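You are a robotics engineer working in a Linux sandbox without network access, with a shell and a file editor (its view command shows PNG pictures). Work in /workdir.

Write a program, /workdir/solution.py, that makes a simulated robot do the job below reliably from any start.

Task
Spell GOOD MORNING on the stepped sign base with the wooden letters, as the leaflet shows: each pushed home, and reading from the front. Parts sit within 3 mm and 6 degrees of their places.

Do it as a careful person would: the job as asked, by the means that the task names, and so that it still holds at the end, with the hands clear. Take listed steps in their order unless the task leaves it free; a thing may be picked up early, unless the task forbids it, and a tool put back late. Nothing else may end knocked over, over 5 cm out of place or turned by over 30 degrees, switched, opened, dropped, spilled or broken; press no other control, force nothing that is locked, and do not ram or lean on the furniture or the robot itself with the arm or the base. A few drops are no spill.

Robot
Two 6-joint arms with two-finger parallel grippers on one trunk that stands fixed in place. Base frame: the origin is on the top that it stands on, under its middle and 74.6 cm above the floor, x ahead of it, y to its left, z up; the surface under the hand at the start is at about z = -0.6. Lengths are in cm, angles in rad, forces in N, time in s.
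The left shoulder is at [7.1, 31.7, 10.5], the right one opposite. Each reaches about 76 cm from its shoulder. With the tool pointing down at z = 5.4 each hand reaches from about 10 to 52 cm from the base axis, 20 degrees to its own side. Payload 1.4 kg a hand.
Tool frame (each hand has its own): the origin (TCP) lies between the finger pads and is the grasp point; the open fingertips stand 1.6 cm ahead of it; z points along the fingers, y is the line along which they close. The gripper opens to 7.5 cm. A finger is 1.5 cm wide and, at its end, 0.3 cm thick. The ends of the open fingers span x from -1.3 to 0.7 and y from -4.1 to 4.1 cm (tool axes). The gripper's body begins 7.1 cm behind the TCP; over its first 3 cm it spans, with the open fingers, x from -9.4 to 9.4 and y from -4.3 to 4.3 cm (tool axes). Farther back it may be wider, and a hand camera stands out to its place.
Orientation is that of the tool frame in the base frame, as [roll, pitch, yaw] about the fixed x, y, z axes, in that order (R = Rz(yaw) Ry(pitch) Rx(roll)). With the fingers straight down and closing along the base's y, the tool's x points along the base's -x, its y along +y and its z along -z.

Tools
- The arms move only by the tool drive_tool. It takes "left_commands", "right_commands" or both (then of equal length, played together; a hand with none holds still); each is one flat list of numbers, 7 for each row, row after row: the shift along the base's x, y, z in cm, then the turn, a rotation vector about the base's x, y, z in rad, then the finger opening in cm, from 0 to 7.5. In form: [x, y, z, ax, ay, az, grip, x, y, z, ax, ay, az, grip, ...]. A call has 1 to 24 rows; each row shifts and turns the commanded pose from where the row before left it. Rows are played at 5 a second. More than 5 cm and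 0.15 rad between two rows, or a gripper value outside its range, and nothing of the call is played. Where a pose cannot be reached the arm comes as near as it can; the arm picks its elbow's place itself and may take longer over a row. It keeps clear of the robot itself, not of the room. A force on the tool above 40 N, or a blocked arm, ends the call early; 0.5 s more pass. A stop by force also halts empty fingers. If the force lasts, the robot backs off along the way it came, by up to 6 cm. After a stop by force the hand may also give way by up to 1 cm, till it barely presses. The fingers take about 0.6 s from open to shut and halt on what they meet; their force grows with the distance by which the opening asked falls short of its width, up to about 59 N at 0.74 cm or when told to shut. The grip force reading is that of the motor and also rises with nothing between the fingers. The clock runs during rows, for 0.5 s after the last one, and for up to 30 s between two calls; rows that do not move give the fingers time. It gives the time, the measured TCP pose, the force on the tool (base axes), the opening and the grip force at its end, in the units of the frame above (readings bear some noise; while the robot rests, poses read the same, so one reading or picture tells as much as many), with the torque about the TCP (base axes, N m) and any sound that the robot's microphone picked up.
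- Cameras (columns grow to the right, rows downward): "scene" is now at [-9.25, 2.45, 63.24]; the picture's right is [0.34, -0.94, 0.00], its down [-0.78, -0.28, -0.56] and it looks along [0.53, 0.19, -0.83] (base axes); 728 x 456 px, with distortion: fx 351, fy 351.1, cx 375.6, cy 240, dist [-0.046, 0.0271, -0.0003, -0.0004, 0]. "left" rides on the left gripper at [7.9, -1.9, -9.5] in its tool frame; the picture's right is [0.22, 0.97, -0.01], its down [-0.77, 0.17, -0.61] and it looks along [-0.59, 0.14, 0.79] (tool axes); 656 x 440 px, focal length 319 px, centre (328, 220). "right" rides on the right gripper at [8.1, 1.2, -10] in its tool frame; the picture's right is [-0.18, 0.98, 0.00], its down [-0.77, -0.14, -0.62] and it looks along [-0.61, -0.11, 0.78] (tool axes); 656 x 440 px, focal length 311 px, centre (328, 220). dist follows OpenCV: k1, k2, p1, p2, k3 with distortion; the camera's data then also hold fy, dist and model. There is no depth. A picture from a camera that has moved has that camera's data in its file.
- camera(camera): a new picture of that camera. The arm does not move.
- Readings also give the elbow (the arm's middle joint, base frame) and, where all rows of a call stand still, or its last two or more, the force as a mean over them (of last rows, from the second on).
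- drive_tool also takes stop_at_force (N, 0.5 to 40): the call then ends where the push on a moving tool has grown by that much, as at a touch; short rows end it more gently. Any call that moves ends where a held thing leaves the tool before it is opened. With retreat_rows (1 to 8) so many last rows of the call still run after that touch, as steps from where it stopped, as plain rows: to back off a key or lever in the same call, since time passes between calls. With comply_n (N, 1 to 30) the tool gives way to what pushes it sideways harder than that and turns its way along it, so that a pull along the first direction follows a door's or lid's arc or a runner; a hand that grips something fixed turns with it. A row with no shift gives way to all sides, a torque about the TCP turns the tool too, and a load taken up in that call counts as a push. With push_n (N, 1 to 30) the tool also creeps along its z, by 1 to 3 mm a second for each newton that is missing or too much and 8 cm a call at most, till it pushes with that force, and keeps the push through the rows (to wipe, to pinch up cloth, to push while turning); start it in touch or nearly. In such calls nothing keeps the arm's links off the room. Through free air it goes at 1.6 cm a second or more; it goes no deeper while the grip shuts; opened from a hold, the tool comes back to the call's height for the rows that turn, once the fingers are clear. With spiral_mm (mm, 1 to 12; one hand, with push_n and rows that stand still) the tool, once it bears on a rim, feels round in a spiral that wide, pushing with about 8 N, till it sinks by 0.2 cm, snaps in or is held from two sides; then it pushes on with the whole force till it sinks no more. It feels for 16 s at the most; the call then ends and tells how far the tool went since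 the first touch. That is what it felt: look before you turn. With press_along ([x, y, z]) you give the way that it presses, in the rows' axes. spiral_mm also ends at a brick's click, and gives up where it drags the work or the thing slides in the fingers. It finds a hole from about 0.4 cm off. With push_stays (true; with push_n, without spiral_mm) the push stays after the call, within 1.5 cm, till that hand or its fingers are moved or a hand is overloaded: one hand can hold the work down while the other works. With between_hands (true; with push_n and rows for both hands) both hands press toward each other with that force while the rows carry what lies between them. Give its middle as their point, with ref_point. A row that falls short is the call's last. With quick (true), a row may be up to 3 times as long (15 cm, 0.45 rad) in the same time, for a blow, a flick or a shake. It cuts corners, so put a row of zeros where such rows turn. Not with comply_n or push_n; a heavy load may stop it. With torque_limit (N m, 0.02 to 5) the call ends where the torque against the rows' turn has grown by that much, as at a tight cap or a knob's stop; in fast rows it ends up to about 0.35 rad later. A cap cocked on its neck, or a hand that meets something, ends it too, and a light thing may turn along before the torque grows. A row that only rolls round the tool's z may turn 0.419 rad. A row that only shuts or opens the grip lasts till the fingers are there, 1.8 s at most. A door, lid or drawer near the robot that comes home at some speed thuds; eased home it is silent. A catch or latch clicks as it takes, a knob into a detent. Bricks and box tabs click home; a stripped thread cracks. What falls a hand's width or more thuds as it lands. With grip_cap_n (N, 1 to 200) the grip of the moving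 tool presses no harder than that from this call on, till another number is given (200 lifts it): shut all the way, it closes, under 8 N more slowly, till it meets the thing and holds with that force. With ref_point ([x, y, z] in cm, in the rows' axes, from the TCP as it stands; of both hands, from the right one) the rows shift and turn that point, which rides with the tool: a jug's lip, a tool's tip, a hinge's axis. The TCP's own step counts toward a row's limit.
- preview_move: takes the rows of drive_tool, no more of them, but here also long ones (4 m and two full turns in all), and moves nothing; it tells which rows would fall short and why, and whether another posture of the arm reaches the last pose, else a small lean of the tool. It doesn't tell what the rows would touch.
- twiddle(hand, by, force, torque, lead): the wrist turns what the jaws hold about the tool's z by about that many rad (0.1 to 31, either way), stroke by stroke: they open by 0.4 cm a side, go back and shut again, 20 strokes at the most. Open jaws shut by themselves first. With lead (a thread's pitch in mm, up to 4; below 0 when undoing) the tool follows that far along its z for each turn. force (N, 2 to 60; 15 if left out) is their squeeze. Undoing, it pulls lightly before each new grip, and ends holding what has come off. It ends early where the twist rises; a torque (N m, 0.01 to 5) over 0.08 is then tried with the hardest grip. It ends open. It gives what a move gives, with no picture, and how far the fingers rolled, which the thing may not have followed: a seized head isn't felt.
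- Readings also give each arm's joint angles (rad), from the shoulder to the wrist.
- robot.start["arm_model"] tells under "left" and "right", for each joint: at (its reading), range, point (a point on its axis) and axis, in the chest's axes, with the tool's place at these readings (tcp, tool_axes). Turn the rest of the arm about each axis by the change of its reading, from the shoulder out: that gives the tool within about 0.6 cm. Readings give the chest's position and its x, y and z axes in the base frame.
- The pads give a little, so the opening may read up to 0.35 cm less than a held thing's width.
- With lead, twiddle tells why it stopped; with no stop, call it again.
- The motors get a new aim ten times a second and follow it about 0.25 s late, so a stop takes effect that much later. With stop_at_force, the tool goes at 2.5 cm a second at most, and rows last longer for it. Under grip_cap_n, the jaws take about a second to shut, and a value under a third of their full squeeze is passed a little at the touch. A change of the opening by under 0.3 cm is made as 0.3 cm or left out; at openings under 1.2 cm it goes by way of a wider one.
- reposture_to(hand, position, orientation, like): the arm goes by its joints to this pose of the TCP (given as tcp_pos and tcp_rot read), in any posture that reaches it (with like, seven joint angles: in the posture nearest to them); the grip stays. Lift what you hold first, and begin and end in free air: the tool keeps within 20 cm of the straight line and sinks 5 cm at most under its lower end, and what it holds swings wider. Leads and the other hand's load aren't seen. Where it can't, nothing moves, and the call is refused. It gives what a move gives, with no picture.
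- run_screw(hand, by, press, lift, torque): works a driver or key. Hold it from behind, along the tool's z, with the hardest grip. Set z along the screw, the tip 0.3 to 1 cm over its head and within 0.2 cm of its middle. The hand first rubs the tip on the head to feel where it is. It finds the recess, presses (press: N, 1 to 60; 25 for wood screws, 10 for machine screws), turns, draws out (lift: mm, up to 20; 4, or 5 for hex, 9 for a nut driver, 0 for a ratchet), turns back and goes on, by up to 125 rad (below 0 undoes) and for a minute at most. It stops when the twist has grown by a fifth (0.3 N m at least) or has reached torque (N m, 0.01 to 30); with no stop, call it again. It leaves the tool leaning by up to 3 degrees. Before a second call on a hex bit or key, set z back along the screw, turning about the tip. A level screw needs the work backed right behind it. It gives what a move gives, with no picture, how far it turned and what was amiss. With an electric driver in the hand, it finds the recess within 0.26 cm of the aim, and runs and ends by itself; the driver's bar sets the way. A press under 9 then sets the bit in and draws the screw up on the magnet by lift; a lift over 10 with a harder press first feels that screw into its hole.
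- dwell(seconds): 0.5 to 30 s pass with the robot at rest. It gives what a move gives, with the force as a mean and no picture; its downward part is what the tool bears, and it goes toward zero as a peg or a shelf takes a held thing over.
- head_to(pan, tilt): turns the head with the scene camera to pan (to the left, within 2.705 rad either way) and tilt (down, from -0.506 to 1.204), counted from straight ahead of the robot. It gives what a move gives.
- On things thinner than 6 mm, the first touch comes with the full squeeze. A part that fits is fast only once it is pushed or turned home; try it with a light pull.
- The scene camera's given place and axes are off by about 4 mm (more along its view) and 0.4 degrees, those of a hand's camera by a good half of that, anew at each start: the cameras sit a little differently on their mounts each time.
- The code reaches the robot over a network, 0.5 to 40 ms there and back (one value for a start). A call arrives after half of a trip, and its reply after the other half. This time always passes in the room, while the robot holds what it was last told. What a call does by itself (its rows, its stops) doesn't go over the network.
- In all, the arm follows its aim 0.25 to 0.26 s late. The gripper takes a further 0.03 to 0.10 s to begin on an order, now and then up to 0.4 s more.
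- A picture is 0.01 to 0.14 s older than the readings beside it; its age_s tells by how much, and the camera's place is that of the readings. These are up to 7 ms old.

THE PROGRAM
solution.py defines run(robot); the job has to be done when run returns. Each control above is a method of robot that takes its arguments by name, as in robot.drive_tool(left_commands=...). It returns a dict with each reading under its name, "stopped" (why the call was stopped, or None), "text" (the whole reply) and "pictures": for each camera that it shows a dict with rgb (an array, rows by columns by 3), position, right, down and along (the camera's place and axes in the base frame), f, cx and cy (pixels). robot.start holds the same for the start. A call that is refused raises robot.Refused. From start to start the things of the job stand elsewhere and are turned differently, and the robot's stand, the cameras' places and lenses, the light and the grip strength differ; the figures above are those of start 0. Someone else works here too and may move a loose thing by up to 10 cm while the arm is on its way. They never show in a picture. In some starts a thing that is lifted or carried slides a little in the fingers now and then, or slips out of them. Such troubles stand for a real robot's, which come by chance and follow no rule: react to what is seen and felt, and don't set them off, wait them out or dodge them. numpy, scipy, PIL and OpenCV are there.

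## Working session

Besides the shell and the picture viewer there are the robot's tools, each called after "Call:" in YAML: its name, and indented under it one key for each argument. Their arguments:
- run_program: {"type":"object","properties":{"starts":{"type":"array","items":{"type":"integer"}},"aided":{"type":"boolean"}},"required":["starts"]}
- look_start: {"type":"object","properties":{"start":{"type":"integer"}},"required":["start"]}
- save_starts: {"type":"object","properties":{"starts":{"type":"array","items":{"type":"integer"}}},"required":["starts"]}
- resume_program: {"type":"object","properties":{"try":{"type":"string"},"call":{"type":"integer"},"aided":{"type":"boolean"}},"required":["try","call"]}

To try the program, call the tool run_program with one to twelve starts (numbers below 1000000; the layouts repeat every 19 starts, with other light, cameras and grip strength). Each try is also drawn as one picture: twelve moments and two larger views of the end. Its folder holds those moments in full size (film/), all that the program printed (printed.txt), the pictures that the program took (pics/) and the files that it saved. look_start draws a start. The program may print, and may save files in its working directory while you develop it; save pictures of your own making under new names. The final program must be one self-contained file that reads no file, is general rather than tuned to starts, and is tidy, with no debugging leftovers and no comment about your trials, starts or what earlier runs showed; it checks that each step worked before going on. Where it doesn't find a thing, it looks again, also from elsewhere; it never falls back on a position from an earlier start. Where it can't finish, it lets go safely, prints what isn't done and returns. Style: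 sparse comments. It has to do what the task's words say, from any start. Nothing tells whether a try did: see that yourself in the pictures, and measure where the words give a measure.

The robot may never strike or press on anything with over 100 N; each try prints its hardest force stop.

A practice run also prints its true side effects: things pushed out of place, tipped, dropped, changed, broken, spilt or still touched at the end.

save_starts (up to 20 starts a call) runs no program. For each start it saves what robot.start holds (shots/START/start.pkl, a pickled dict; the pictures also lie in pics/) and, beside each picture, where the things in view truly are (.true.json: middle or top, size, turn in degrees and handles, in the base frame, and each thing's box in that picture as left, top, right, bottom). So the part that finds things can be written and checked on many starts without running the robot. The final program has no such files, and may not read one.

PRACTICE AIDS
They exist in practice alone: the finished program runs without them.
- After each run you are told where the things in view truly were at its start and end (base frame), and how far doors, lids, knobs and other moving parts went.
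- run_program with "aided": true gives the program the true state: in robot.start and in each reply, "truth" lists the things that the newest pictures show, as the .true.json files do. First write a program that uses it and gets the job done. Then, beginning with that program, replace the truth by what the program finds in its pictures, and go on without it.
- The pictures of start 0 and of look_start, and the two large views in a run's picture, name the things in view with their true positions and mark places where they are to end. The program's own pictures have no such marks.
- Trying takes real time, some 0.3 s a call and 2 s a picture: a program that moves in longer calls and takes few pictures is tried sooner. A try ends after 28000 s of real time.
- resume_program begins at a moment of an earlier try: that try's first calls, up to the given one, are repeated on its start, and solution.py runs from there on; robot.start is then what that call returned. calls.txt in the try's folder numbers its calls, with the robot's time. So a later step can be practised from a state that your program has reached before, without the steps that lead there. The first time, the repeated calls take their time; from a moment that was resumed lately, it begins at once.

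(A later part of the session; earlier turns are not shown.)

```bash
cd /workdir && ls dev runs && wc -l dev/p*.py dev/hooks.py
```

```text
dev:
base0.py
build.sh
e1.py
e2.py
e3.py
hooks.py
judge.py
ld.py
m1.py
m2.py
m3.py
m4.py
m5.py
m6.py
p1_geom.py
p2_shapes.py
p3_vision.py
p4_arm.py
p5_survey.py
p6_plan.py
p7_job.py
replay.py
show.py
sol.py
t10.py
t11.py
t5.py
t6.py
t7.py
t8.py
t9.py
v0.py
x1.py

runs:
002_start0
004_start0
005_start20
005_start21
005_start22
005_start23
005_start24
005_start25
005_start26
005_start27
005_start28
006_start28
006_start29
006_start30
006_start31
006_start32
006_start33
006_start34
006_start35
006_start36
006_start37
007_start0
008_start0
009_start38
009_start49
010_start39
010_start40
010_start41
010_start42
   83 dev/p1_geom.py
  135 dev/p2_shapes.py
  227 dev/p3_vision.py
  217 dev/p4_arm.py
  129 dev/p5_survey.py
  218 dev/p6_plan.py
  245 dev/p7_job.py
   43 dev/hooks.py
 1297 total
```

```bash
cd /workdir/dev && cat p1_geom.py p2_shapes.py p3_vision.py
```

```text
"""Spells GOOD MORNING on the stepped sign base.

Lengths are in cm. A letter's frame lies in the middle of the underside of its foot, a slot's in the middle of its
mouth: x along the reading direction, y to the back, z up. A letter is home when the two frames coincide.
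"""
import itertools
from collections import namedtuple

import cv2
import numpy as np
from scipy.optimize import linear_sum_assignment
from scipy.sparse.csgraph import dijkstra
from scipy.spatial import ConvexHull
from scipy.spatial.transform import Rotation


# ---------------------------------------------------------------- poses

def rot(v):
    return cv2.Rodrigues(np.asarray(v, float))[0]


def rotvec(R):
    return Rotation.from_matrix(R).as_rotvec()


def pose(R=np.eye(3), p=(0, 0, 0)):
    T = np.eye(4)
    T[:3, :3], T[:3, 3] = R, p
    return T


def shift(x=0.0, y=0.0, z=0.0):
    return pose(p=(x, y, z))


def turn(x=0.0, y=0.0, z=0.0):
    return pose(rot((x, y, z)))


def step(v):
    return pose(rot(v[3:]), v[:3])


def unstep(T):
    return np.r_[T[:3, 3], rotvec(T[:3, :3])]


def inv(T):
    return pose(T[:3, :3].T, -T[:3, :3].T @ T[:3, 3])


def nudged(poses, steps):
    """The poses, each shifted along and turned about the base's axes."""
    poses = np.array(poses).reshape(-1, 4, 4)
    poses[:, :3, :3] = Rotation.from_rotvec(steps[:, 3:]).as_matrix() @ poses[:, :3, :3]
    poses[:, :3, 3] += steps[:, :3]
    return poses


def lack(T, goal):
    """The shift and turn, in the base's axes, that bring a pose to another."""
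    return np.r_[goal[:3, 3] - T[:3, 3], rotvec(goal[:3, :3] @ T[:3, :3].T)]


def apply(T, points):
    return np.asarray(points, float) @ T[:3, :3].T + T[:3, 3]


def unit(v):
    return v / np.maximum(np.linalg.norm(v, axis=-1, keepdims=True), 1e-9)


def apart(A, B):
    """Distance and angle between two poses."""
    d = unstep(inv(A) @ B)
    return np.linalg.norm(d[:3]), np.linalg.norm(d[3:])


def yaw_of(T):
    return np.arctan2(T[1, 0], T[0, 0])


# ---------------------------------------------------------------- shapes (at scale 1)

def box(x0, x1, y0, y1):
    return [(x0, y0), (x1, y0), (x1, y1), (x0, y1)]


def arc(cx, cy, rx, ry, a0, a1, n):
    return [(cx + rx * np.cos(a), cy + ry * np.sin(a)) for a in np.radians(np.linspace(a0, a1, n + 1))]


THICK, HEIGHT, WIDTH, TENON = 1.4, 5.4, 4.4, 1.4
LEAFLET_RIDGE = 4.5
SIGN_SLOTS = [((i - 1.5) * 5.2, 3.2, 7.0) for i in range(4)] + [((i - 3) * 5.2, -2.2, 2.6) for i in range(7)]
BLOCK_SLOTS = [(x, y, 2.0) for y in (8.5, 0.0, -8.5) for x in (-5.8, 0.0, 5.8)]
FOOT = [(-2.19, 0.4), (-2.19, 0.03), (2.19, 0.03), (2.19, 0.4)]
GLYPHS = {
    'A': [FOOT + [(1.98, 0.4), (0.6, 5.4), (-0.6, 5.4), (-1.98, 0.4)],
          [(-1.08, 0.4), (-0.79, 1.5), (0.79, 1.5), (1.08, 0.4)], [(-0.54, 2.35), (0, 4.4), (0.54, 2.35)]],
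    'D': [FOOT + arc(-0.4, 2.9, 2.19, 2.5, -90, 90, 10) + [(-1.78, 5.4), (-1.78, 0.4)],
          arc(-0.4, 2.9, 1.31, 1.65, 90, -90, 10) + [(-0.92, 1.25), (-0.92, 4.55)]],
    'E': [FOOT + [(1.61, 0.4), (1.61, 1.27), (-0.74, 1.27), (-0.74, 2.47), (1.1, 2.47), (1.1, 3.33), (-0.74, 3.33),
                  (-0.74, 4.53), (1.61, 4.53), (1.61, 5.4), (-1.61, 5.4), (-1.61, 0.4)]],
    'G': [FOOT + [(0.1, 0.4), (0.65, 0.56), (1.12, 0.89), (1.51, 1.4), (2.02, 2.94), (0.19, 2.94), (0.19, 2.08)]
          + arc(0, 2.9, 1.07, 1.63, 330, 52, 14) + arc(0, 2.9, 1.95, 2.5, 51, 266, 11)],
    'I': [FOOT + [(0.99, 0.4), (0.99, 1.28), (0.44, 1.28), (0.44, 4.52), (0.99, 4.52), (0.99, 5.4),
                  (-0.99, 5.4), (-0.99, 4.52), (-0.44, 4.52), (-0.44, 1.28), (-0.99, 1.28), (-0.99, 0.4)]],
    'M': [[(-2.17, 0.03), (2.17, 0.03), (2.16, 5.4), (1.2, 5.4), (0, 3.0), (-1.2, 5.4), (-2.16, 5.4)],
          [(-1.29, 0.4), (-1.29, 3.65), (-0.18, 1.34), (0.18, 1.34), (1.29, 3.65), (1.29, 0.4)]],
    'N': [FOOT + [(1.83, 0.4), (1.83, 5.4), (0.96, 5.4), (0.96, 2.08), (-0.96, 5.4), (-1.83, 5.4), (-1.83, 0.4)],
          [(-0.96, 0.4), (-0.96, 3.72), (0.96, 0.4)]],
    'O': [FOOT + [(0.1, 0.4)] + arc(0, 2.9, 1.95, 2.5, -72, 252, 18) + [(-0.1, 0.4)],
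          arc(0, 2.9, 1.06, 1.63, 270, -72, 19)],
    'R': [FOOT + [(1.42, 0.4), (1.76, 0.63)] + arc(0.2, 3.92, 1.48, 1.48, -67.5, 90, 7) + [(-1.72, 5.4), (-1.72, 0.4)],
          arc(0.2, 3.92, 0.6, 0.62, 90, -90, 6) + [(-0.86, 3.3), (-0.86, 4.54)],
          [(-0.86, 0.4), (-0.86, 2.42), (-0.22, 2.42), (0.93, 0.4)]],
    'V': [FOOT + [(0.6, 0.4), (1.98, 5.4), (1.08, 5.4), (0, 1.45), (-1.08, 5.4), (-1.98, 5.4), (-0.6, 0.4)]],
}
SYMMETRIC = 'AIMOV'
SHAPES = [(name, flipped) for name in GLYPHS for flipped in range(1 if name in SYMMETRIC else 2)] + [(None, 0)]
EMPTY = len(SHAPES) - 1


class Solid:
    """Faces to draw, and points along the edges to fit (place, direction, the normals of both faces, sharpness)."""

    def __init__(self, scale=1.0):
        self.scale, self.faces, self.edges = scale, [], np.zeros((0, 13))

    def face(self, rings, normal):
        self.faces.append(([np.array(r, float) * self.scale for r in rings], normal))

    def edge(self, a, b, n1, n2, spacing):
        n = max(1, round(np.linalg.norm(b - a) / spacing) - 1)
        points = (a + np.outer(np.arange(1, n + 1) / (n + 1), b - a)) * self.scale
        rest = np.tile(np.r_[unit(b - a), n1, n2, n1 @ n2 < 0.7], (n, 1))
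        self.edges = np.vstack([self.edges, np.hstack([points, rest])])

    def prism(self, rings, lo, hi, R=np.eye(3), spacing=0.3, fit=('top', 'side')):
        """Extrudes an outline (counter-clockwise) with its holes (clockwise) along the third axis of R."""
        up = R[:, 2]
        low, high = ([np.c_[r, np.full(len(r), z)] @ R.T for r in rings] for z in (lo, hi))
        self.face(high, up)
        self.face(low, -up)
        for k, (a, b) in enumerate(zip(low, high)):
            normals = unit(np.cross(np.roll(a, -1, 0) - a, up))
            for i, normal in enumerate(normals):
                j = (i + 1) % len(a)
                self.face([[a[i], a[j], b[j], b[i]]], normal)
                if 'top' in fit:
                    self.edge(b[i], b[j], normal, up, 0.16 if k and 'bottom' not in fit else spacing)
                if 'bottom' in fit:
                    self.edge(a[i], a[j], normal, -up, spacing)
                if 'side' in fit and (k == 0 or 'bottom' in fit):
                    self.edge(a[i], b[i], normal, normals[i - 1], spacing)
        return self


def pockets(slots, w, d):
    return [box(x - w, x + w, y - d, y + d)[::-1] for x, y, _ in slots]


def sign_solid(scale):
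    solid = Solid(scale).prism([box(-19.5, 19.5, -4.6, 5.3)], 0, 1.0, fit=())
    solid.prism([box(-19.17, 19.17, -4.3, 5.0)] + pockets(SIGN_SLOTS[4:], 1.14, 0.49), 1.2, 2.6, spacing=0.6)
    return solid.prism([box(-11.48, 11.48, 1.4, 4.97)] + pockets(SIGN_SLOTS[:4], 1.14, 0.49), 2.6, 7.0, spacing=0.6)


def block_solid(scale):
    solid = Solid(scale).prism([box(-8.8, 8.8, -11, 11)], 0, 0.5, fit=())
    return solid.prism([box(-8.8, 8.8, -11, 11)] + pockets(BLOCK_SLOTS, 1.25, 0.6), 0.5, 2.0, spacing=0.5)


def letter_solid(name, scale):
    upright = rot((np.pi / 2, 0, 0))
    solid = Solid(scale).prism(GLYPHS[name], -THICK / 2, THICK / 2, upright, 0.22, ('top', 'bottom', 'side'))
    return solid.prism([box(-1.1, 1.1, -0.45, 0.45)], 0.1 - TENON, 0, spacing=0.25, fit=('side',))


def leaflet_solid():
    side_on = np.array([[0, 0, 1], [1, 0, 0], [0, 1, 0]], float)
    solid = Solid().prism([[(-9.6, 0), (9.6, 0), (LEAFLET_RIDGE, 26.5)]], -21, 21, side_on, fit=())
    corners = np.array([(-21, -9.6, 0), (21, -9.6, 0), (21, LEAFLET_RIDGE, 26.5), (-21, LEAFLET_RIDGE, 26.5)])
    for a, b in zip(corners, np.roll(corners, 1, 0)):
        solid.edge(a, b, np.array([0, -1.0, 0]), np.array([0, 0, 1.0]), 1.0)
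    return solid


def hull_solid(points):
    solid, hull = Solid(), ConvexHull(points)
    for corners, plane in zip(hull.simplices, hull.equations):
        solid.face([hull.points[corners]], plane[:3])
    return solid


def finger_cover(opening):
    """A little more than the two fingers, in the tool frame: what they hide from the hand's camera."""
    corners = np.array([(0.6, 0, 1.7), (0.7, 0.35, 1.7), (-0.8, 0, 1.7), (-0.8, 0.35, 1.7),
                        (1.2, 0, -6), (1.3, 2.3, -6), (-7.5, 0, -6), (-7.5, 2.3, -6)])
    solid = Solid()
    for side in (1, -1):
        solid.faces += hull_solid((corners + (0, opening / 2 + 0.05, 0)) * (1, side, 1)).faces
    return solid.prism([box(-9.4, 1.3, -opening / 2 - 2.6, opening / 2 + 2.6)], -9, -5.6, fit=())


def finger_edges(opening):
    outlines = [[(1.03, 0, -4.8), (0.4, 0, 1.6), (0.54, 0.23, 1.6), (0.77, 0.59, -1.43), (1.05, 1.71, -4.8)],
                [(-0.61, 0, 1.6), (-1.81, 0, 0.23), (-4.02, 0, -3.1)]]
    solid = Solid()
    for side, outline in itertools.product((1, -1), outlines):
        points = (np.array(outline) + (0, opening / 2, 0)) * (1, side, 1)
            solid.edge(a, b, np.array([1.0, 0, 0]), np.array([0, 0, -1.0]), 0.15)
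    return solid


# ---------------------------------------------------------------- fitting shapes to pictures

NEAR, FAR = (5, 4, 3, 3, 2, 2, 1.5), (12, 10, 8, 6, 4, 3, 2, 2, 1.5)  # pixels within which an edge is sought, round by round


class Item:
    """A solid at a pose. `give` is how far it may be off along and about the axes of `pivot`, a frame in its own."""

    def __init__(self, solid, T, give=np.zeros(6), pivot=np.eye(4), rides=False):
        self.solid, self.T, self.give, self.pivot = solid, T, np.array(give, float), step(unstep(pivot))
        self.rides = rides  # fixed to the camera; T is then in the camera's frame
        self.off, self.seen, self.match = np.zeros(6), 0, 0.0

    def in_camera(self, camera):
        return self.T if self.rides else inv(camera) @ self.T


class View:
    """One picture without distortion, with its gradients and its tint (teal above zero, wood below)."""

    def __init__(self, picture):
        rgb = np.ascontiguousarray(picture['rgb'], np.uint8)
        self.f, self.centre = float(picture['f']), np.array([picture['cx'], picture['cy']]) - 0.5
        self.size = np.array(rgb.shape[1::-1])
        if picture.get('dist') is not None:
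            K, ideal = (np.array([[self.f, 0, self.centre[0]], [0, fy, self.centre[1]], [0, 0, 1]])
                        for fy in (picture.get('fy', self.f), self.f))
            maps = cv2.initUndistortRectifyMap(K, np.array(picture['dist'], float), None, ideal,
                                               rgb.shape[1::-1], cv2.CV_32FC1)
            rgb = cv2.remap(rgb, *maps, cv2.INTER_CUBIC, borderMode=cv2.BORDER_REPLICATE)
        axes = np.array([picture['right'], picture['down'], picture['along']], float).T
        self.camera = pose(Rotation.from_matrix(axes).as_matrix(), picture['position'])
        self.rgb = rgb
        smooth = cv2.GaussianBlur(rgb.astype(np.float32), (0, 0), 0.7)
        level = np.sqrt((cv2.GaussianBlur(smooth, (0, 0), 5).mean(2, keepdims=True) + 15) / 100)
        self.gx, self.gy = (cv2.Sobel(smooth, -1, a, 1 - a) / (8 * level) for a in (1, 0))
        tint = np.log((smooth[..., 1] + smooth[..., 2]) / 2 + 12) - np.log(smooth[..., 0] + 12)
        self.tint = tint - np.median(np.append(tint[(np.abs(tint) < 0.2) & (smooth.max(2) < 245)], 0))
        self.light = smooth.mean(2)
        self.teal = np.clip((self.tint - 0.1) / 0.15, 0, 1).astype(np.float32)
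        self.wood = np.clip((-self.tint - 0.12) / 0.2, 0, 1).astype(np.float32)

    def project(self, points):
        return self.f * points[..., :2] / np.maximum(points[..., 2:], 0.3) + self.centre

    def inside(self, uv, margin=3):
        return ((uv > margin) & (uv < self.size - 1 - margin)).all(-1)

    def sample(self, image, uv):
        at = np.clip(np.rint(uv), 0, self.size - 1).astype(int)
        return image[at[..., 1], at[..., 0]]

    def draw(self, items, camera):
        """Inverse depth and item number at each pixel."""
        near, label = np.zeros(self.size[::-1], np.float32), np.full(self.size[::-1], -1, np.int16)
        for number, item in enumerate(items):
            T = item.in_camera(camera)
            eye = inv(T)[:3, 3]
            for rings, normal in item.solid.faces:
                offset = normal @ (rings[0][0] - eye)
                if offset > -1e-3:
                    continue
                outlines = [self.project(r) for r in (clip_near(apply(T, r)) for r in rings) if len(r)]
                if not outlines:
                    continue
                lo = np.maximum(outlines[0].min(0), 0).astype(int)
                hi = np.minimum(outlines[0].max(0) + 2, self.size).astype(int)
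                if (hi <= lo).any():
                    continue
                mask = np.zeros((hi - lo)[::-1], np.uint8)
                cv2.fillPoly(mask, [np.rint((o - lo) * 16).astype(np.int32) for o in outlines], 1, shift=4)
                n = T[:3, :3] @ normal / offset
                u, v = ((np.arange(lo[a], hi[a]) - self.centre[a]) / self.f for a in (0, 1))
                nearest = 1 / max(apply(T, rings[0])[:, 2].min(), 1.0)
                depth = np.minimum(n[0] * u + n[1] * v[:, None] + n[2], nearest)
                window = np.s_[lo[1]:hi[1], lo[0]:hi[0]]
                front = (mask > 0) & (depth > near[window])
                near[window][front], label[window][front] = depth[front], number
        return near, label

    def visible_edges(self, items, camera):
        near = cv2.erode(self.draw(items, camera)[0], np.ones((3, 3), np.uint8))
        found = []
        for item in items:
            T, edges = item.in_camera(camera), item.solid.edges
            sight = unit(inv(T)[:3, 3] - edges[:, :3])
            a, b = (sight * edges[:, 6:9]).sum(1), (sight * edges[:, 9:12]).sum(1)
            points = apply(T, edges[:, :3])
            uv = self.project(points)
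            shown = np.where(edges[:, 12] > 0, np.maximum(a, b) > 0.08, a * b < 0)
            shown &= (points[:, 2] > 2) & self.inside(uv) & (self.sample(near, uv) * (points[:, 2] - 0.3) < 1)
            found.append(edges[shown, :6])
        return found

    def edge_pixels(self, T, edges):
        points = apply(T, edges[:, :3])
        uv = self.project(points)
        along = unit(self.project(points + 0.01 * edges[:, 3:] @ T[:3, :3].T) - uv)
        return points, uv, along[:, ::-1] * (1, -1)

    def nearest_edges(self, uv, normals, reach):
        """How far along each normal the likeliest edge in the picture lies, and how clear it is."""
        steps = np.arange(-reach - 0.5, reach + 0.6, 0.5)
        where = (uv[:, None] + steps[:, None] * normals[:, None]).astype(np.float32)
        gx, gy = (cv2.remap(g, where, None, cv2.INTER_CUBIC) for g in (self.gx, self.gy))
        nx, ny = normals[:, 0, None, None], normals[:, 1, None, None]
        across, along = np.linalg.norm(gx * nx + gy * ny, axis=2), np.linalg.norm(gx * ny - gy * nx, axis=2)
        mid = across[:, 1:-1]
        peak = (mid >= across[:, :-2]) & (mid > across[:, 2:]) & (mid > 2 * along[:, 1:-1]) & (mid > 3)
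        score = peak * np.sqrt(mid) * np.exp(-(steps[1:-1] / reach) ** 2)
        rows, i = np.arange(len(uv)), score.argmax(1) + 1
        a, b, c = across[rows, i - 1], across[rows, i], across[rows, i + 1]
        return steps[i] + 0.25 * (a - c) / np.minimum(a - 2 * b + c, -1e-6), peak.any(1) * b * b / (b * b + 36)

    def refine(self, items, camera, give, reaches, expected=None):
        """Moves the camera and the items till their edges lie on those in the picture; returns the camera.

        `give` maps six unit errors to a step of the camera, in its own axes, away from the pose `expected`.
        """
        expected = camera if expected is None else expected
        solve_give = np.linalg.pinv(give)
        for number, reach in enumerate(reaches):
            if number in (0, len(reaches) // 2):
                edges = self.visible_edges(items, camera)
            H = np.eye(6 + 6 * len(items))
            g = -np.concatenate([solve_give @ unstep(inv(expected) @ camera)] + [item.off for item in items])
            for k, (item, own) in enumerate(zip(items, edges)):
                item.seen, item.match = len(own), 0.0
                if not len(own):
                    continue
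                T = item.in_camera(camera)
                points, uv, normals = self.edge_pixels(T, own)
                error, clear = self.nearest_edges(uv, normals, reach)
                item.match = np.mean(np.minimum(2 * clear, 1) * np.exp(-(error / 1.2) ** 2))
                slope = np.c_[normals, -(normals * points[:, :2]).sum(1) / points[:, 2]] * self.f / points[:, 2:]
                frame = T @ item.pivot
                own_slope, own_points = slope @ frame[:3, :3], apply(inv(frame), points)
                J = np.c_[-np.c_[slope, np.cross(points, slope)] @ give * (not item.rides),
                          np.c_[own_slope, np.cross(own_points, own_slope)] * item.give]
                weight = clear / (1 + (error / (0.3 * reach)) ** 2) / (0.6 * reach) ** 2
                at = np.r_[0:6, 6 + 6 * k:12 + 6 * k]
                H[np.ix_(at, at)] += J.T @ (J * weight[:, None])
                g[at] += J.T @ (weight * error)
            change = np.linalg.solve(H, g).reshape(-1, 6)
            camera = camera @ step(give @ change[0])
            for item, d in zip(items, change[1:]):
                item.off = item.off + d
                item.T = item.T @ item.pivot @ step(d * item.give) @ inv(item.pivot)
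        return camera

    def edge_maps(self, spread):
        """Edge strength in each of eight directions, at half size and widened by `spread` pixels."""
        maps = []
        for angle in np.arange(8) * np.pi / 8:
            c, s = float(np.cos(angle)), float(np.sin(angle))
            strength = np.linalg.norm(self.gx * c + self.gy * s, axis=2)
            strength -= 1.5 * np.linalg.norm(self.gx * s - self.gy * c, axis=2)
            strength = cv2.dilate(np.clip((strength - 3) / 12, 0, 1), np.ones((spread, spread), np.uint8))
            maps.append(cv2.GaussianBlur(strength, (0, 0), spread / 3)[::2, ::2])
        return maps

    def rough_cameras(self, items, camera, span, count):
        """Camera poses, up to `span` pixels off, at which the items' edges best cover those in the picture."""
        fixed = [self.edge_pixels(item.in_camera(camera), own)
                 for item, own in zip(items, self.visible_edges(items, camera)) if len(own) and not item.rides]
        if not fixed:
            return []
        points, _, normals = (np.vstack(part) for part in zip(*fixed))
        points, normals = (a[::len(a) // 350 + 1] for a in (points, normals))
        middle, half = points.mean(0), span // 2
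        maps = [np.pad(m, half + 1) for m in self.edge_maps(5)]
        found = []
        for roll, closer in itertools.product((-0.1, -0.05, 0, 0.05, 0.1), (-1.2, 0, 1.2)):
            move = step(np.r_[unit(middle) * closer, unit(middle) * roll])
            uv = self.project(apply(move, points))
            bins = np.rint((np.arctan2(normals[:, 1], normals[:, 0]) + roll) * 8 / np.pi).astype(int) % 8
            total, keep = np.zeros((2 * half + 1,) * 2, np.float32), self.inside(uv, 0)
            for (u, v), b in zip(np.rint(uv[keep] / 2).astype(int), bins[keep]):
                total += maps[b][v + 1:v + 2 * half + 2, u + 1:u + 2 * half + 2]
            for _ in range(2):
                _, score, _, best = cv2.minMaxLoc(total)
                cv2.circle(total, best, 5, 0, -1)
                offset = 2 * (np.array(best) - half)
                ray = unit(np.r_[middle[:2] / middle[2] + offset / self.f, 1])
                found.append((score, offset, camera @ inv(turn(*np.cross(unit(middle), ray)) @ move)))
        chosen = []
        for _, offset, guess in sorted(found, key=lambda f: -f[0]):
            if sum(np.linalg.norm(offset - other) < 8 for other, _ in chosen) < 2:
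                chosen.append((offset, guess))
        return [guess for _, guess in chosen[:count]]

    def locate(self, items, camera, give, good=0.72, span=60):
        """Like refine, but searches widely where the expected pose does not fit; returns camera and match."""
        begin, best = [item.T for item in items], None

        def guesses():
            yield camera, NEAR
            yield camera, FAR
            yield from itertools.product(self.rough_cameras(items, camera, span, 4), (NEAR, FAR))

        for number, (guess, reaches) in enumerate(guesses()):
            fitted = self.refine(items, guess, give, reaches, camera)
            fixed = [item for item in items if not item.rides]
            match = sum(item.match * item.seen for item in fixed) / (sum(item.seen for item in fixed) + 5)
            if best is None or match > best[0]:
                best = match, fitted, [(item.T, item.off, item.seen, item.match) for item in items]
            for item, T in zip(items, begin):
                item.T, item.off = T, np.zeros(6)
            if match > good and number > 0:
                break
        for item, state in zip(items, best[2]):
            item.T, item.off, item.seen, item.match = state
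        return best[1], best[0]


def clip_near(ring, near=1.0):
    if ring[:, 2].min() > near:
        return ring
    kept = []
    for a, b in zip(ring, np.roll(ring, -1, 0)):
        if a[2] > near:
            kept.append(a)
        if (a[2] > near) != (b[2] > near):
            kept.append(a + (b - a) * (near - a[2]) / (b[2] - a[2]))
    return np.array(kept)
```

```bash
cd /workdir/dev && cat p4_arm.py p5_survey.py
```

```text
# ---------------------------------------------------------------- arms

JOINTS = [0, 1, 3, 4, 5, 6]
FOLDED = np.array([0.0, -0.15, 1.6, 1.35, np.pi / 2, 0.0])
PARKED = np.array([-2.0, 0.45, 0.95, 1.45, np.pi / 2, 0.0])


class Trouble(Exception):
    """A step did not work out."""


def spin(axis, angles):
    K = np.cross(np.eye(3), axis)
    return np.eye(3) + np.sin(angles)[:, None, None] * K + (1 - np.cos(angles))[:, None, None] * (K @ K)


def angle_about(axis, a, b):
    return np.arctan2(np.cross(a, b) @ axis, (a * b).sum(-1) - (a @ axis) * (b @ axis))


class Chain:
    """Kinematics of one arm, for many postures at once."""

    def __init__(self, start, side):
        model = start['arm_model'][side]
        chest = pose(np.array(start['chest axes'], float).T, start['chest position'])
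        self.at, self.range = np.array(model['at'])[JOINTS], np.array(model['range'])[JOINTS] + (0.05, -0.05)
        self.points = apply(chest, np.array(model['point'])[JOINTS])
        self.axes = unit(np.array(model['axis'])[JOINTS] @ chest[:3, :3].T)
        self.tool = chest @ pose(Rotation.from_matrix(np.array(model['tool_axes']).T).as_matrix(), model['tcp'])
        self.wrist = self.points[5] + self.axes[5] * ((self.points[4] - self.points[5]) @ self.axes[5])
        self.straight = self.at[2] - angle_about(self.axes[2], *np.diff(self.points[1:4], axis=0))

    def links(self, q):
        """Tool poses, and each joint's point and axis."""
        q = np.atleast_2d(q)
        R, p = np.tile(np.eye(3), (len(q), 1, 1)), np.zeros((len(q), 3))
        points, axes = [], []
        for point, axis, angles in zip(self.points, self.axes, (q - self.at).T):
            points.append(R @ point + p)
            axes.append(R @ axis)
            R = R @ spin(axis, angles)
            p = points[-1] - R @ point
        T = np.tile(np.eye(4), (len(q), 1, 1))
        T[:, :3, :3], T[:, :3, 3] = R, p
        return T @ self.tool, np.stack(points, 1), np.stack(axes, 1)

    def forward(self, q):
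        return self.links(q)[0][0]

    def inverse(self, T):
        """Postures for tool poses, and the angle each has to spare at its limits (below 0: out of reach)."""
        T = np.reshape(T, (-1, 4, 4)) @ inv(self.tool)
        base, shoulder, elbow, knuckle = self.points[:4]
        up, pitch, _, _, side, roll = self.axes
        wrist = T[:, :3, :3] @ self.wrist + T[:, :3, 3]
        d = np.zeros((len(T), 6))
        d[:, 0] = angle_about(up, self.wrist - base, wrist - base)
        back = spin(up, -d[:, 0])
        R, wrist = back @ T[:, :3, :3], np.einsum('nij,nj->ni', back, wrist - base) + base
        total = angle_about(pitch, roll, R @ roll)
        R = spin(pitch, -total) @ R
        d[:, 4] = angle_about(side, roll, R @ roll)
        d[:, 5] = angle_about(roll, side, spin(side, -d[:, 4]) @ R @ side)
        goal = wrist + spin(pitch, total) @ (knuckle - self.wrist) - shoulder
        upper, fore = elbow - shoulder, knuckle - elbow
        cosine = ((goal ** 2).sum(1) - upper @ upper - fore @ fore) / (2 * np.linalg.norm(upper) * np.linalg.norm(fore))
        bend = np.arccos(np.clip(cosine, -1, 1))
        d[:, 2] = self.straight + bend - self.at[2]
        d[:, 1] = angle_about(pitch, upper + spin(pitch, d[:, 2]) @ fore, goal)
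        d[:, 3] = total - d[:, 1] - d[:, 2]
        middle = self.range.mean(1)
        q = (self.at + d - middle + np.pi) % (2 * np.pi) - np.pi + middle
        spare = np.minimum(q - self.range[:, 0], self.range[:, 1] - q).min(1)
        return q, np.minimum(spare, (bend - 0.4) / 4 - np.maximum(cosine - 1, 0))


class Arm:
    """One arm. It learns from its camera how far the tool truly lies from where the motors read it."""

    SPREAD = np.r_[0.015, 0.015, 0.015, 0.03, 0.03, 0.03, 0.01, 0.01, 0.015, 0.015, [0.4] * 3, [0.007] * 4]
    NOISE = np.r_[[0.15] * 3, [0.007] * 3]

    def __init__(self, robot, side):
        self.robot, self.side, self.chain = robot, side, Chain(robot.start, side)
        self.take(robot.start)
        self.command, self.grip = self.read.copy(), 7.5
        self.lens = View(robot.start['pictures'][side])
        self.mount = inv(self.read) @ self.lens.camera
        self.sights, self.bias, self.rest = [], np.zeros(len(self.SPREAD)), np.zeros(6)
        self.letter, self.hold = None, None  # the letter in the hand and its pose in the tool frame

    def take(self, reply):
        def get(name):
            return np.array(reply[f'{self.side}_{name}'], float)

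        self.read = pose(Rotation.from_euler('xyz', get('tcp_rot')).as_matrix(), get('tcp_pos'))
        self.q, self.opening, self.force = get('joint angles')[JOINTS], float(get('opening')), get('wrist_force')

    def error_terms(self, q):
        """How the tool shifts and turns with joint offsets, sag under weight, and an offset of the whole arm."""
        tool, points, axes = self.chain.links(q)
        tcp, weight_at = tool[:, None, :3, 3], (tool @ (-3.5, 0, -10, 1))[:, None, :3]
        joints = np.concatenate([np.cross(axes, tcp - points), axes], 2)
        levers = -np.cross(axes, weight_at - points)[:, 1:5, 2:] / np.c_[[30, 25, 12, 6]]
        whole = np.tile(np.eye(7, 6), (len(tool), 1, 1))
        whole[:, 3:6, :3], whole[:, 6:, :3] = np.cross(np.eye(3), tcp - (30, 0, 0)), tcp - (30, 0, 0)
        return np.concatenate([joints, joints[:, 1:5] * levers, whole], 1).transpose(0, 2, 1)

    def learn(self, tool):
        """Notes that the tool now truly stands at `tool`."""
        error = lack(self.read, tool)
        self.sights.append((self.q, self.error_terms(self.q)[0], error))
        postures = np.array([q for q, _, _ in self.sights])
        H, g = np.diag(self.SPREAD ** -2), np.zeros(len(self.SPREAD))
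        for q, terms, seen in self.sights:
            weight = self.NOISE ** -2 / (np.abs(postures - q).max(1) < 0.3).sum()
            H += terms.T @ (terms * weight[:, None])
            g += terms.T @ (weight * seen)
        self.bias = np.linalg.solve(H, g)
        self.rest = error - self.sights[-1][1] @ self.bias

    def error(self, q):
        fade = np.exp(-np.sum((q - self.sights[-1][0]) ** 2, -1, keepdims=True) / 0.8) if self.sights else 0
        return self.error_terms(q) @ self.bias + fade * self.rest

    def doubt(self):
        """How far the camera may be from where it is expected."""
        moved = min(0.15 + np.abs(self.q - self.sights[-1][0]).max() + 0.1 * abs(self.lag), 0.7) if self.sights else 1.3
        return np.diag([0.7, 0.7, 0.7, 0.035, 0.035, 0.035]) * moved

    @property
    def lag(self):
        """How far the command lies below the tool; the soft joints press with some 5 N for each cm of it."""
        return self.read[2, 3] - self.command[2, 3]

    @property
    def tool(self):
        return nudged(self.read, self.error(self.q))[0]

    def postures(self, tools):
        """For true tool poses: postures, spare angles, and how far the hand has to lean out for its wrist's limit."""
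        reads = tools
        for _ in range(3):
            q = self.chain.inverse(reads)[0]
            reads = nudged(tools, -self.error(q))
        out, lean = np.c_[np.zeros((len(q), 3)), -self.chain.links(q)[2][:, 3]], np.full((len(q), 1), 1 - 0.5 ** 9)
        for less in 0.5 ** np.arange(1, 10):
            q = self.chain.inverse(nudged(reads, out * (lean - less)))[0]
            lean -= less * ((q[:, 3:4] < self.chain.range[3, 1] - 0.025) & (q[:, 2:3] > self.chain.straight + 0.5))
        return *self.chain.inverse(nudged(reads, out * lean)), lean[:, 0]

    def over(self, tool, heights):
        return self.postures([shift(z=z) @ tool for z in heights])[0]

    def play(self, poses):
        """Commands the poses, one a row."""
        for first in range(0, len(poses), 24):
            part = [self.command, *poses[first:first + 24]]
            rows = [float(v) for a, b in zip(part, part[1:]) for v in (*lack(a, b), self.grip)]
            reply = self.robot.drive_tool(**{f'{self.side}_commands': rows})
            self.take(reply)
            self.command = self.read if reply['stopped'] else part[-1]
            if reply['stopped']:
                raise Trouble(f'the {self.side} arm was stopped: {reply["stopped"]}')

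    def nudge(self, change, stride=0.5):
        """Shifts and turns the command. The soft joints keep their lag, so the tool moves by as much."""
        rows = int(max(np.linalg.norm(change[:3]) / stride, np.linalg.norm(change[3:]) / 0.06)) + 1
        self.play(nudged([self.command] * rows, np.outer(np.arange(1, rows + 1) / rows, change)))

    def steer(self, tool, gain=1.0):
        """A small step toward a true tool pose that never leaves the command far from the tool."""
        limit, ahead = np.repeat((1.0, 0.06), 3), lack(self.read, self.command)
        change = gain * lack(self.read, self.chain.forward(self.over(tool, [0])))
        self.nudge(np.clip(ahead + change, -1.2 * limit, 1.2 * limit) - ahead)

    def press(self, lag):
        self.nudge(np.array([0, 0, self.lag - lag, 0, 0, 0]), 0.4)

    def follow(self, postures):
        """Goes through the postures in straight joint moves, slowly at both ends."""
        ends = np.vstack([self.chain.inverse(self.command)[0], postures])
        fine = np.vstack([np.linspace(a, b, int(np.abs(b - a).max() / 0.004) + 2) for a, b in zip(ends, ends[1:])])
        poses = self.chain.links(fine)[0]
        turns = Rotation.from_matrix(poses[1:, :3, :3] @ poses[:-1, :3, :3].transpose(0, 2, 1)).magnitude()
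        way = np.r_[0, np.cumsum(np.maximum(np.linalg.norm(np.diff(poses[:, :3, 3], axis=0), axis=1) / 3.5,
                                            np.maximum(turns, np.abs(np.diff(fine, axis=0)).max(1)) / 0.125))]
        marks = [0.0]
        while marks[-1] < way[-1]:
            marks.append(marks[-1] + min(1.0, 0.3 + 0.2 * marks[-1], 0.25 + 0.2 * (way[-1] - marks[-1])))
        self.play(poses[np.minimum(np.searchsorted(way, marks[1:]), len(way) - 1)])

        self.grip = opening
        self.play([self.command] * 2)

    def view(self):
        return View(self.robot.camera(camera=self.side)['pictures'][self.side])

    def cover(self):
        return Item(finger_cover(self.opening), inv(self.mount), rides=True)

    def calibrate(self):
        """Finds the camera's true seat from where it sees the open fingers."""
        view, fits = self.view(), []
        for x, y in itertools.product((0, -0.3, 0.3), repeat=2):
            fingers = Item(finger_edges(self.opening), np.eye(4))
            mount = view.refine([fingers], self.mount @ shift(x, y), np.diag([0.2, 0.2, 0.3, 0.002, 0.002, 0.002]),
                                (10, 8, 6, 4, 3, 2, 2), self.mount)
            fits.append((fingers.match, mount))
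        match, mount = max(fits, key=lambda fit: fit[0])
        if match > 0.5:
            self.mount = mount
        return match > 0.5


# ---------------------------------------------------------------- finding the things

def grid(x0, x1, y0, y1, z, pitch):
    return np.array([(x, y, z) for x in np.arange(x0, x1 + 0.01, pitch) for y in np.arange(y0, y1 + 0.01, pitch)])


def border(x0, x1, y0, y1, z, pitch):
    corners = np.c_[box(x0, x1, y0, y1), np.full(4, z)]
    return np.vstack([np.linspace(a, b, int(np.linalg.norm(b - a) / pitch), endpoint=False)
                      for a, b in zip(corners, np.roll(corners, 1, 0))])


def search_table(view, solid, places, yaws, marks, count):
    """The likeliest poses of a solid that stands on the table, each fitted to the picture.

    `marks` lists (image, points of the solid, weight): what the picture should show at those points.
    """
    maps = np.array(view.edge_maps(5))
    edges = solid.edges[np.abs(solid.edges[:, 5]) < 0.95]
    edges = edges[::len(edges) // 90 + 1]
    to_camera, found = inv(view.camera), []
    origins = apply(to_camera, places)[:, None].astype(np.float32)
    for yaw in yaws if len(places) else ():
        R = (to_camera[:3, :3] @ rot((0, 0, yaw))).T
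        uv = view.project(origins + edges[:, :3] @ R)
        along = view.project(origins + (edges[:, :3] + edges[:, 3:6]) @ R) - uv
        bins = np.rint(np.arctan2(along[..., 1], along[..., 0]) * 8 / np.pi + 4).astype(int) % 8
        at = (np.clip(uv + 1, 0, view.size - 1) / 2).astype(int)
        score = (maps[bins, at[..., 1], at[..., 0]] * view.inside(uv)).mean(1)
        for image, points, weight in marks:
            uv = view.project(origins + points @ R)
            score += weight * np.where(view.inside(uv), view.sample(image, uv), 0.5).mean(1)
        found += [(score[i], yaw, places[i]) for i in np.argsort(-score)[:40]]
    chosen = []
    for score, yaw, place in sorted(found, key=lambda f: -f[0]):
        if len(chosen) < count and sum(np.linalg.norm(place - other) < 9 for _, _, other in chosen) < 4:
            chosen.append((score, yaw, place))
    fits = []
    for score, yaw, place in chosen:
        item = Item(solid, pose(rot((0, 0, yaw)), place), (3, 3, 3, 0.004, 0.004, 0.1))
        view.refine([item], view.camera, np.zeros((6, 6)), (6, 5, 4, 3, 2, 2, 1.5, 1.5))
        fits.append((score + 2 * item.match, item))
    return [item for _, item in sorted(fits, key=lambda fit: -fit[0])]


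def wooden_places(view, table):
    places = grid(8, 68, -85, 85, table, 1.0)
    uv = view.project(apply(inv(view.camera), places + (0, 0, 2.5)))
    return places[view.inside(uv) & (view.sample(cv2.blur(view.wood + view.teal, (45, 45)), uv) > 0.2)]


def find_sign(view, scale, table):
    marks = [(view.wood + view.teal, grid(-18, 18, -3.5, 4.5, 2.6, 2) * scale, 0.6),
             (view.wood, border(-21, 21, -6.5, 6.5, 0, 2) * scale, -0.6)]
    return search_table(view, sign_solid(scale), wooden_places(view, table), np.radians(np.arange(-180, 180, 4)),
                        marks, 8)[:1]


def find_blocks(view, scale, table, sign):
    places = wooden_places(view, table)
    places = places[(np.abs(apply(inv(sign), places)[:, :2]) > (25, 11)).any(1)]
    marks = [(view.wood + view.teal, grid(-8, 8, -10, 10, 2, 2) * scale, 1.2),
             (view.wood, border(-11, 11, -13, 13, 1, 2) * scale, -1.2)]
    blocks = []
    for item in search_table(view, block_solid(scale), places, np.radians(np.arange(-180, 0, 5)), marks, 12):
        if all(apart(item.T, other.T)[0] > 14 for other in blocks):
            blocks.append(item)
    return blocks[:2]


def find_leaflet(view, table):
    bright = np.clip(view.light / np.percentile(view.light, 97), 0, 1)
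    edge = grid(-20, 20, -9.6, -9.6, 0, 2)
    marks = [(bright, edge + (0, 0.8, 1.5), 0.7), (bright, edge - (0, 1.5, 0), -0.7)]
    return search_table(view, leaflet_solid(), grid(42, 80, -50, 50, table, 1.0), np.radians(np.arange(-130, -49, 4)),
                        marks, 4)[:1]


def silhouette(view, solid, T, corner, size, fine=3):
    image = np.zeros((size[1] * fine, size[0] * fine), np.uint8)
    eye = inv(T)[:3, 3]
    for rings, normal in solid.faces:
        if normal @ (rings[0][0] - eye) < 0 and rings[0][:, 2].max() > 0:
            outlines = [((view.project(apply(T, r)) - corner + 0.5) * fine - 0.5) * 16 for r in rings]
            cv2.fillPoly(image, [o.astype(np.int32) for o in outlines], 255, shift=4)
    return cv2.resize(image, tuple(map(int, size)), interpolation=cv2.INTER_AREA).astype(np.float32) / 255


def read_slots(view, camera, stand, slots, solids, covers=()):
    """For each slot that is in view, how badly each of SHAPES (the last is an empty slot) explains the picture."""
    corners = np.array(list(itertools.product((-2.4, 2.4), (-0.9, 0.9), (0, HEIGHT))))
    hidden = view.draw(covers, camera)[1] >= 0
    drawn, costs = {}, {}
    for number, slot in enumerate(slots):
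        T = inv(camera) @ slot
        uv = view.project(apply(T, corners))
        lo, hi = uv.min(0).astype(int), uv.max(0).astype(int) + 2
        window = np.s_[lo[1]:hi[1], lo[0]:hi[0]]
        if view.inside(uv, 1).all() and hidden[window].mean() < 0.15:
            masks = [[silhouette(view, solids[name], T @ turn(z=yaw + np.pi * flipped), lo, hi - lo)
                      for yaw in (0, -0.09, 0.09)] for name, flipped in SHAPES[:-1]]
            drawn[number] = window, np.array(masks + [np.zeros_like(masks[0])])
    best = {}
    for number in list(drawn) * 3:
        window, masks = drawn[number]
        others = np.zeros_like(view.teal)
        for other in set(best) - {number}:
            others[drawn[other][0]] += drawn[other][1][best[other]]
        wrong = ((np.minimum(masks + others[window], 1) - view.teal[window]) ** 2 * ~hidden[window]).sum((2, 3))
        best[number] = np.unravel_index(wrong.argmin(), wrong.shape)
        costs[number] = wrong.min(1) / masks[:-1].sum((2, 3)).mean()

    def letter(number, shape):
        name, flipped = SHAPES[shape]
        return Item(solids[name], slots[number] @ turn(z=np.pi * flipped), (0.08, 0.08, 0.03, 0, 0, 0.06))

    for number, cost in costs.items():
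        if best[number][0] != EMPTY:
            nearby = [letter(n, shape) for n, (shape, _) in best.items()
                      if shape != EMPTY and 0 < apart(slots[n], slots[number])[0] < 11]
            misfit = np.full(len(SHAPES), 0.7)
            for shape in np.argsort(cost[:-1])[:4]:
                item = letter(number, shape)
                view.refine([item, stand, *nearby, *covers], camera, np.zeros((6, 6)), (3, 2, 1.5))
                misfit[shape] = 1 - item.match
            cost += 0.3 * misfit
    return costs
```

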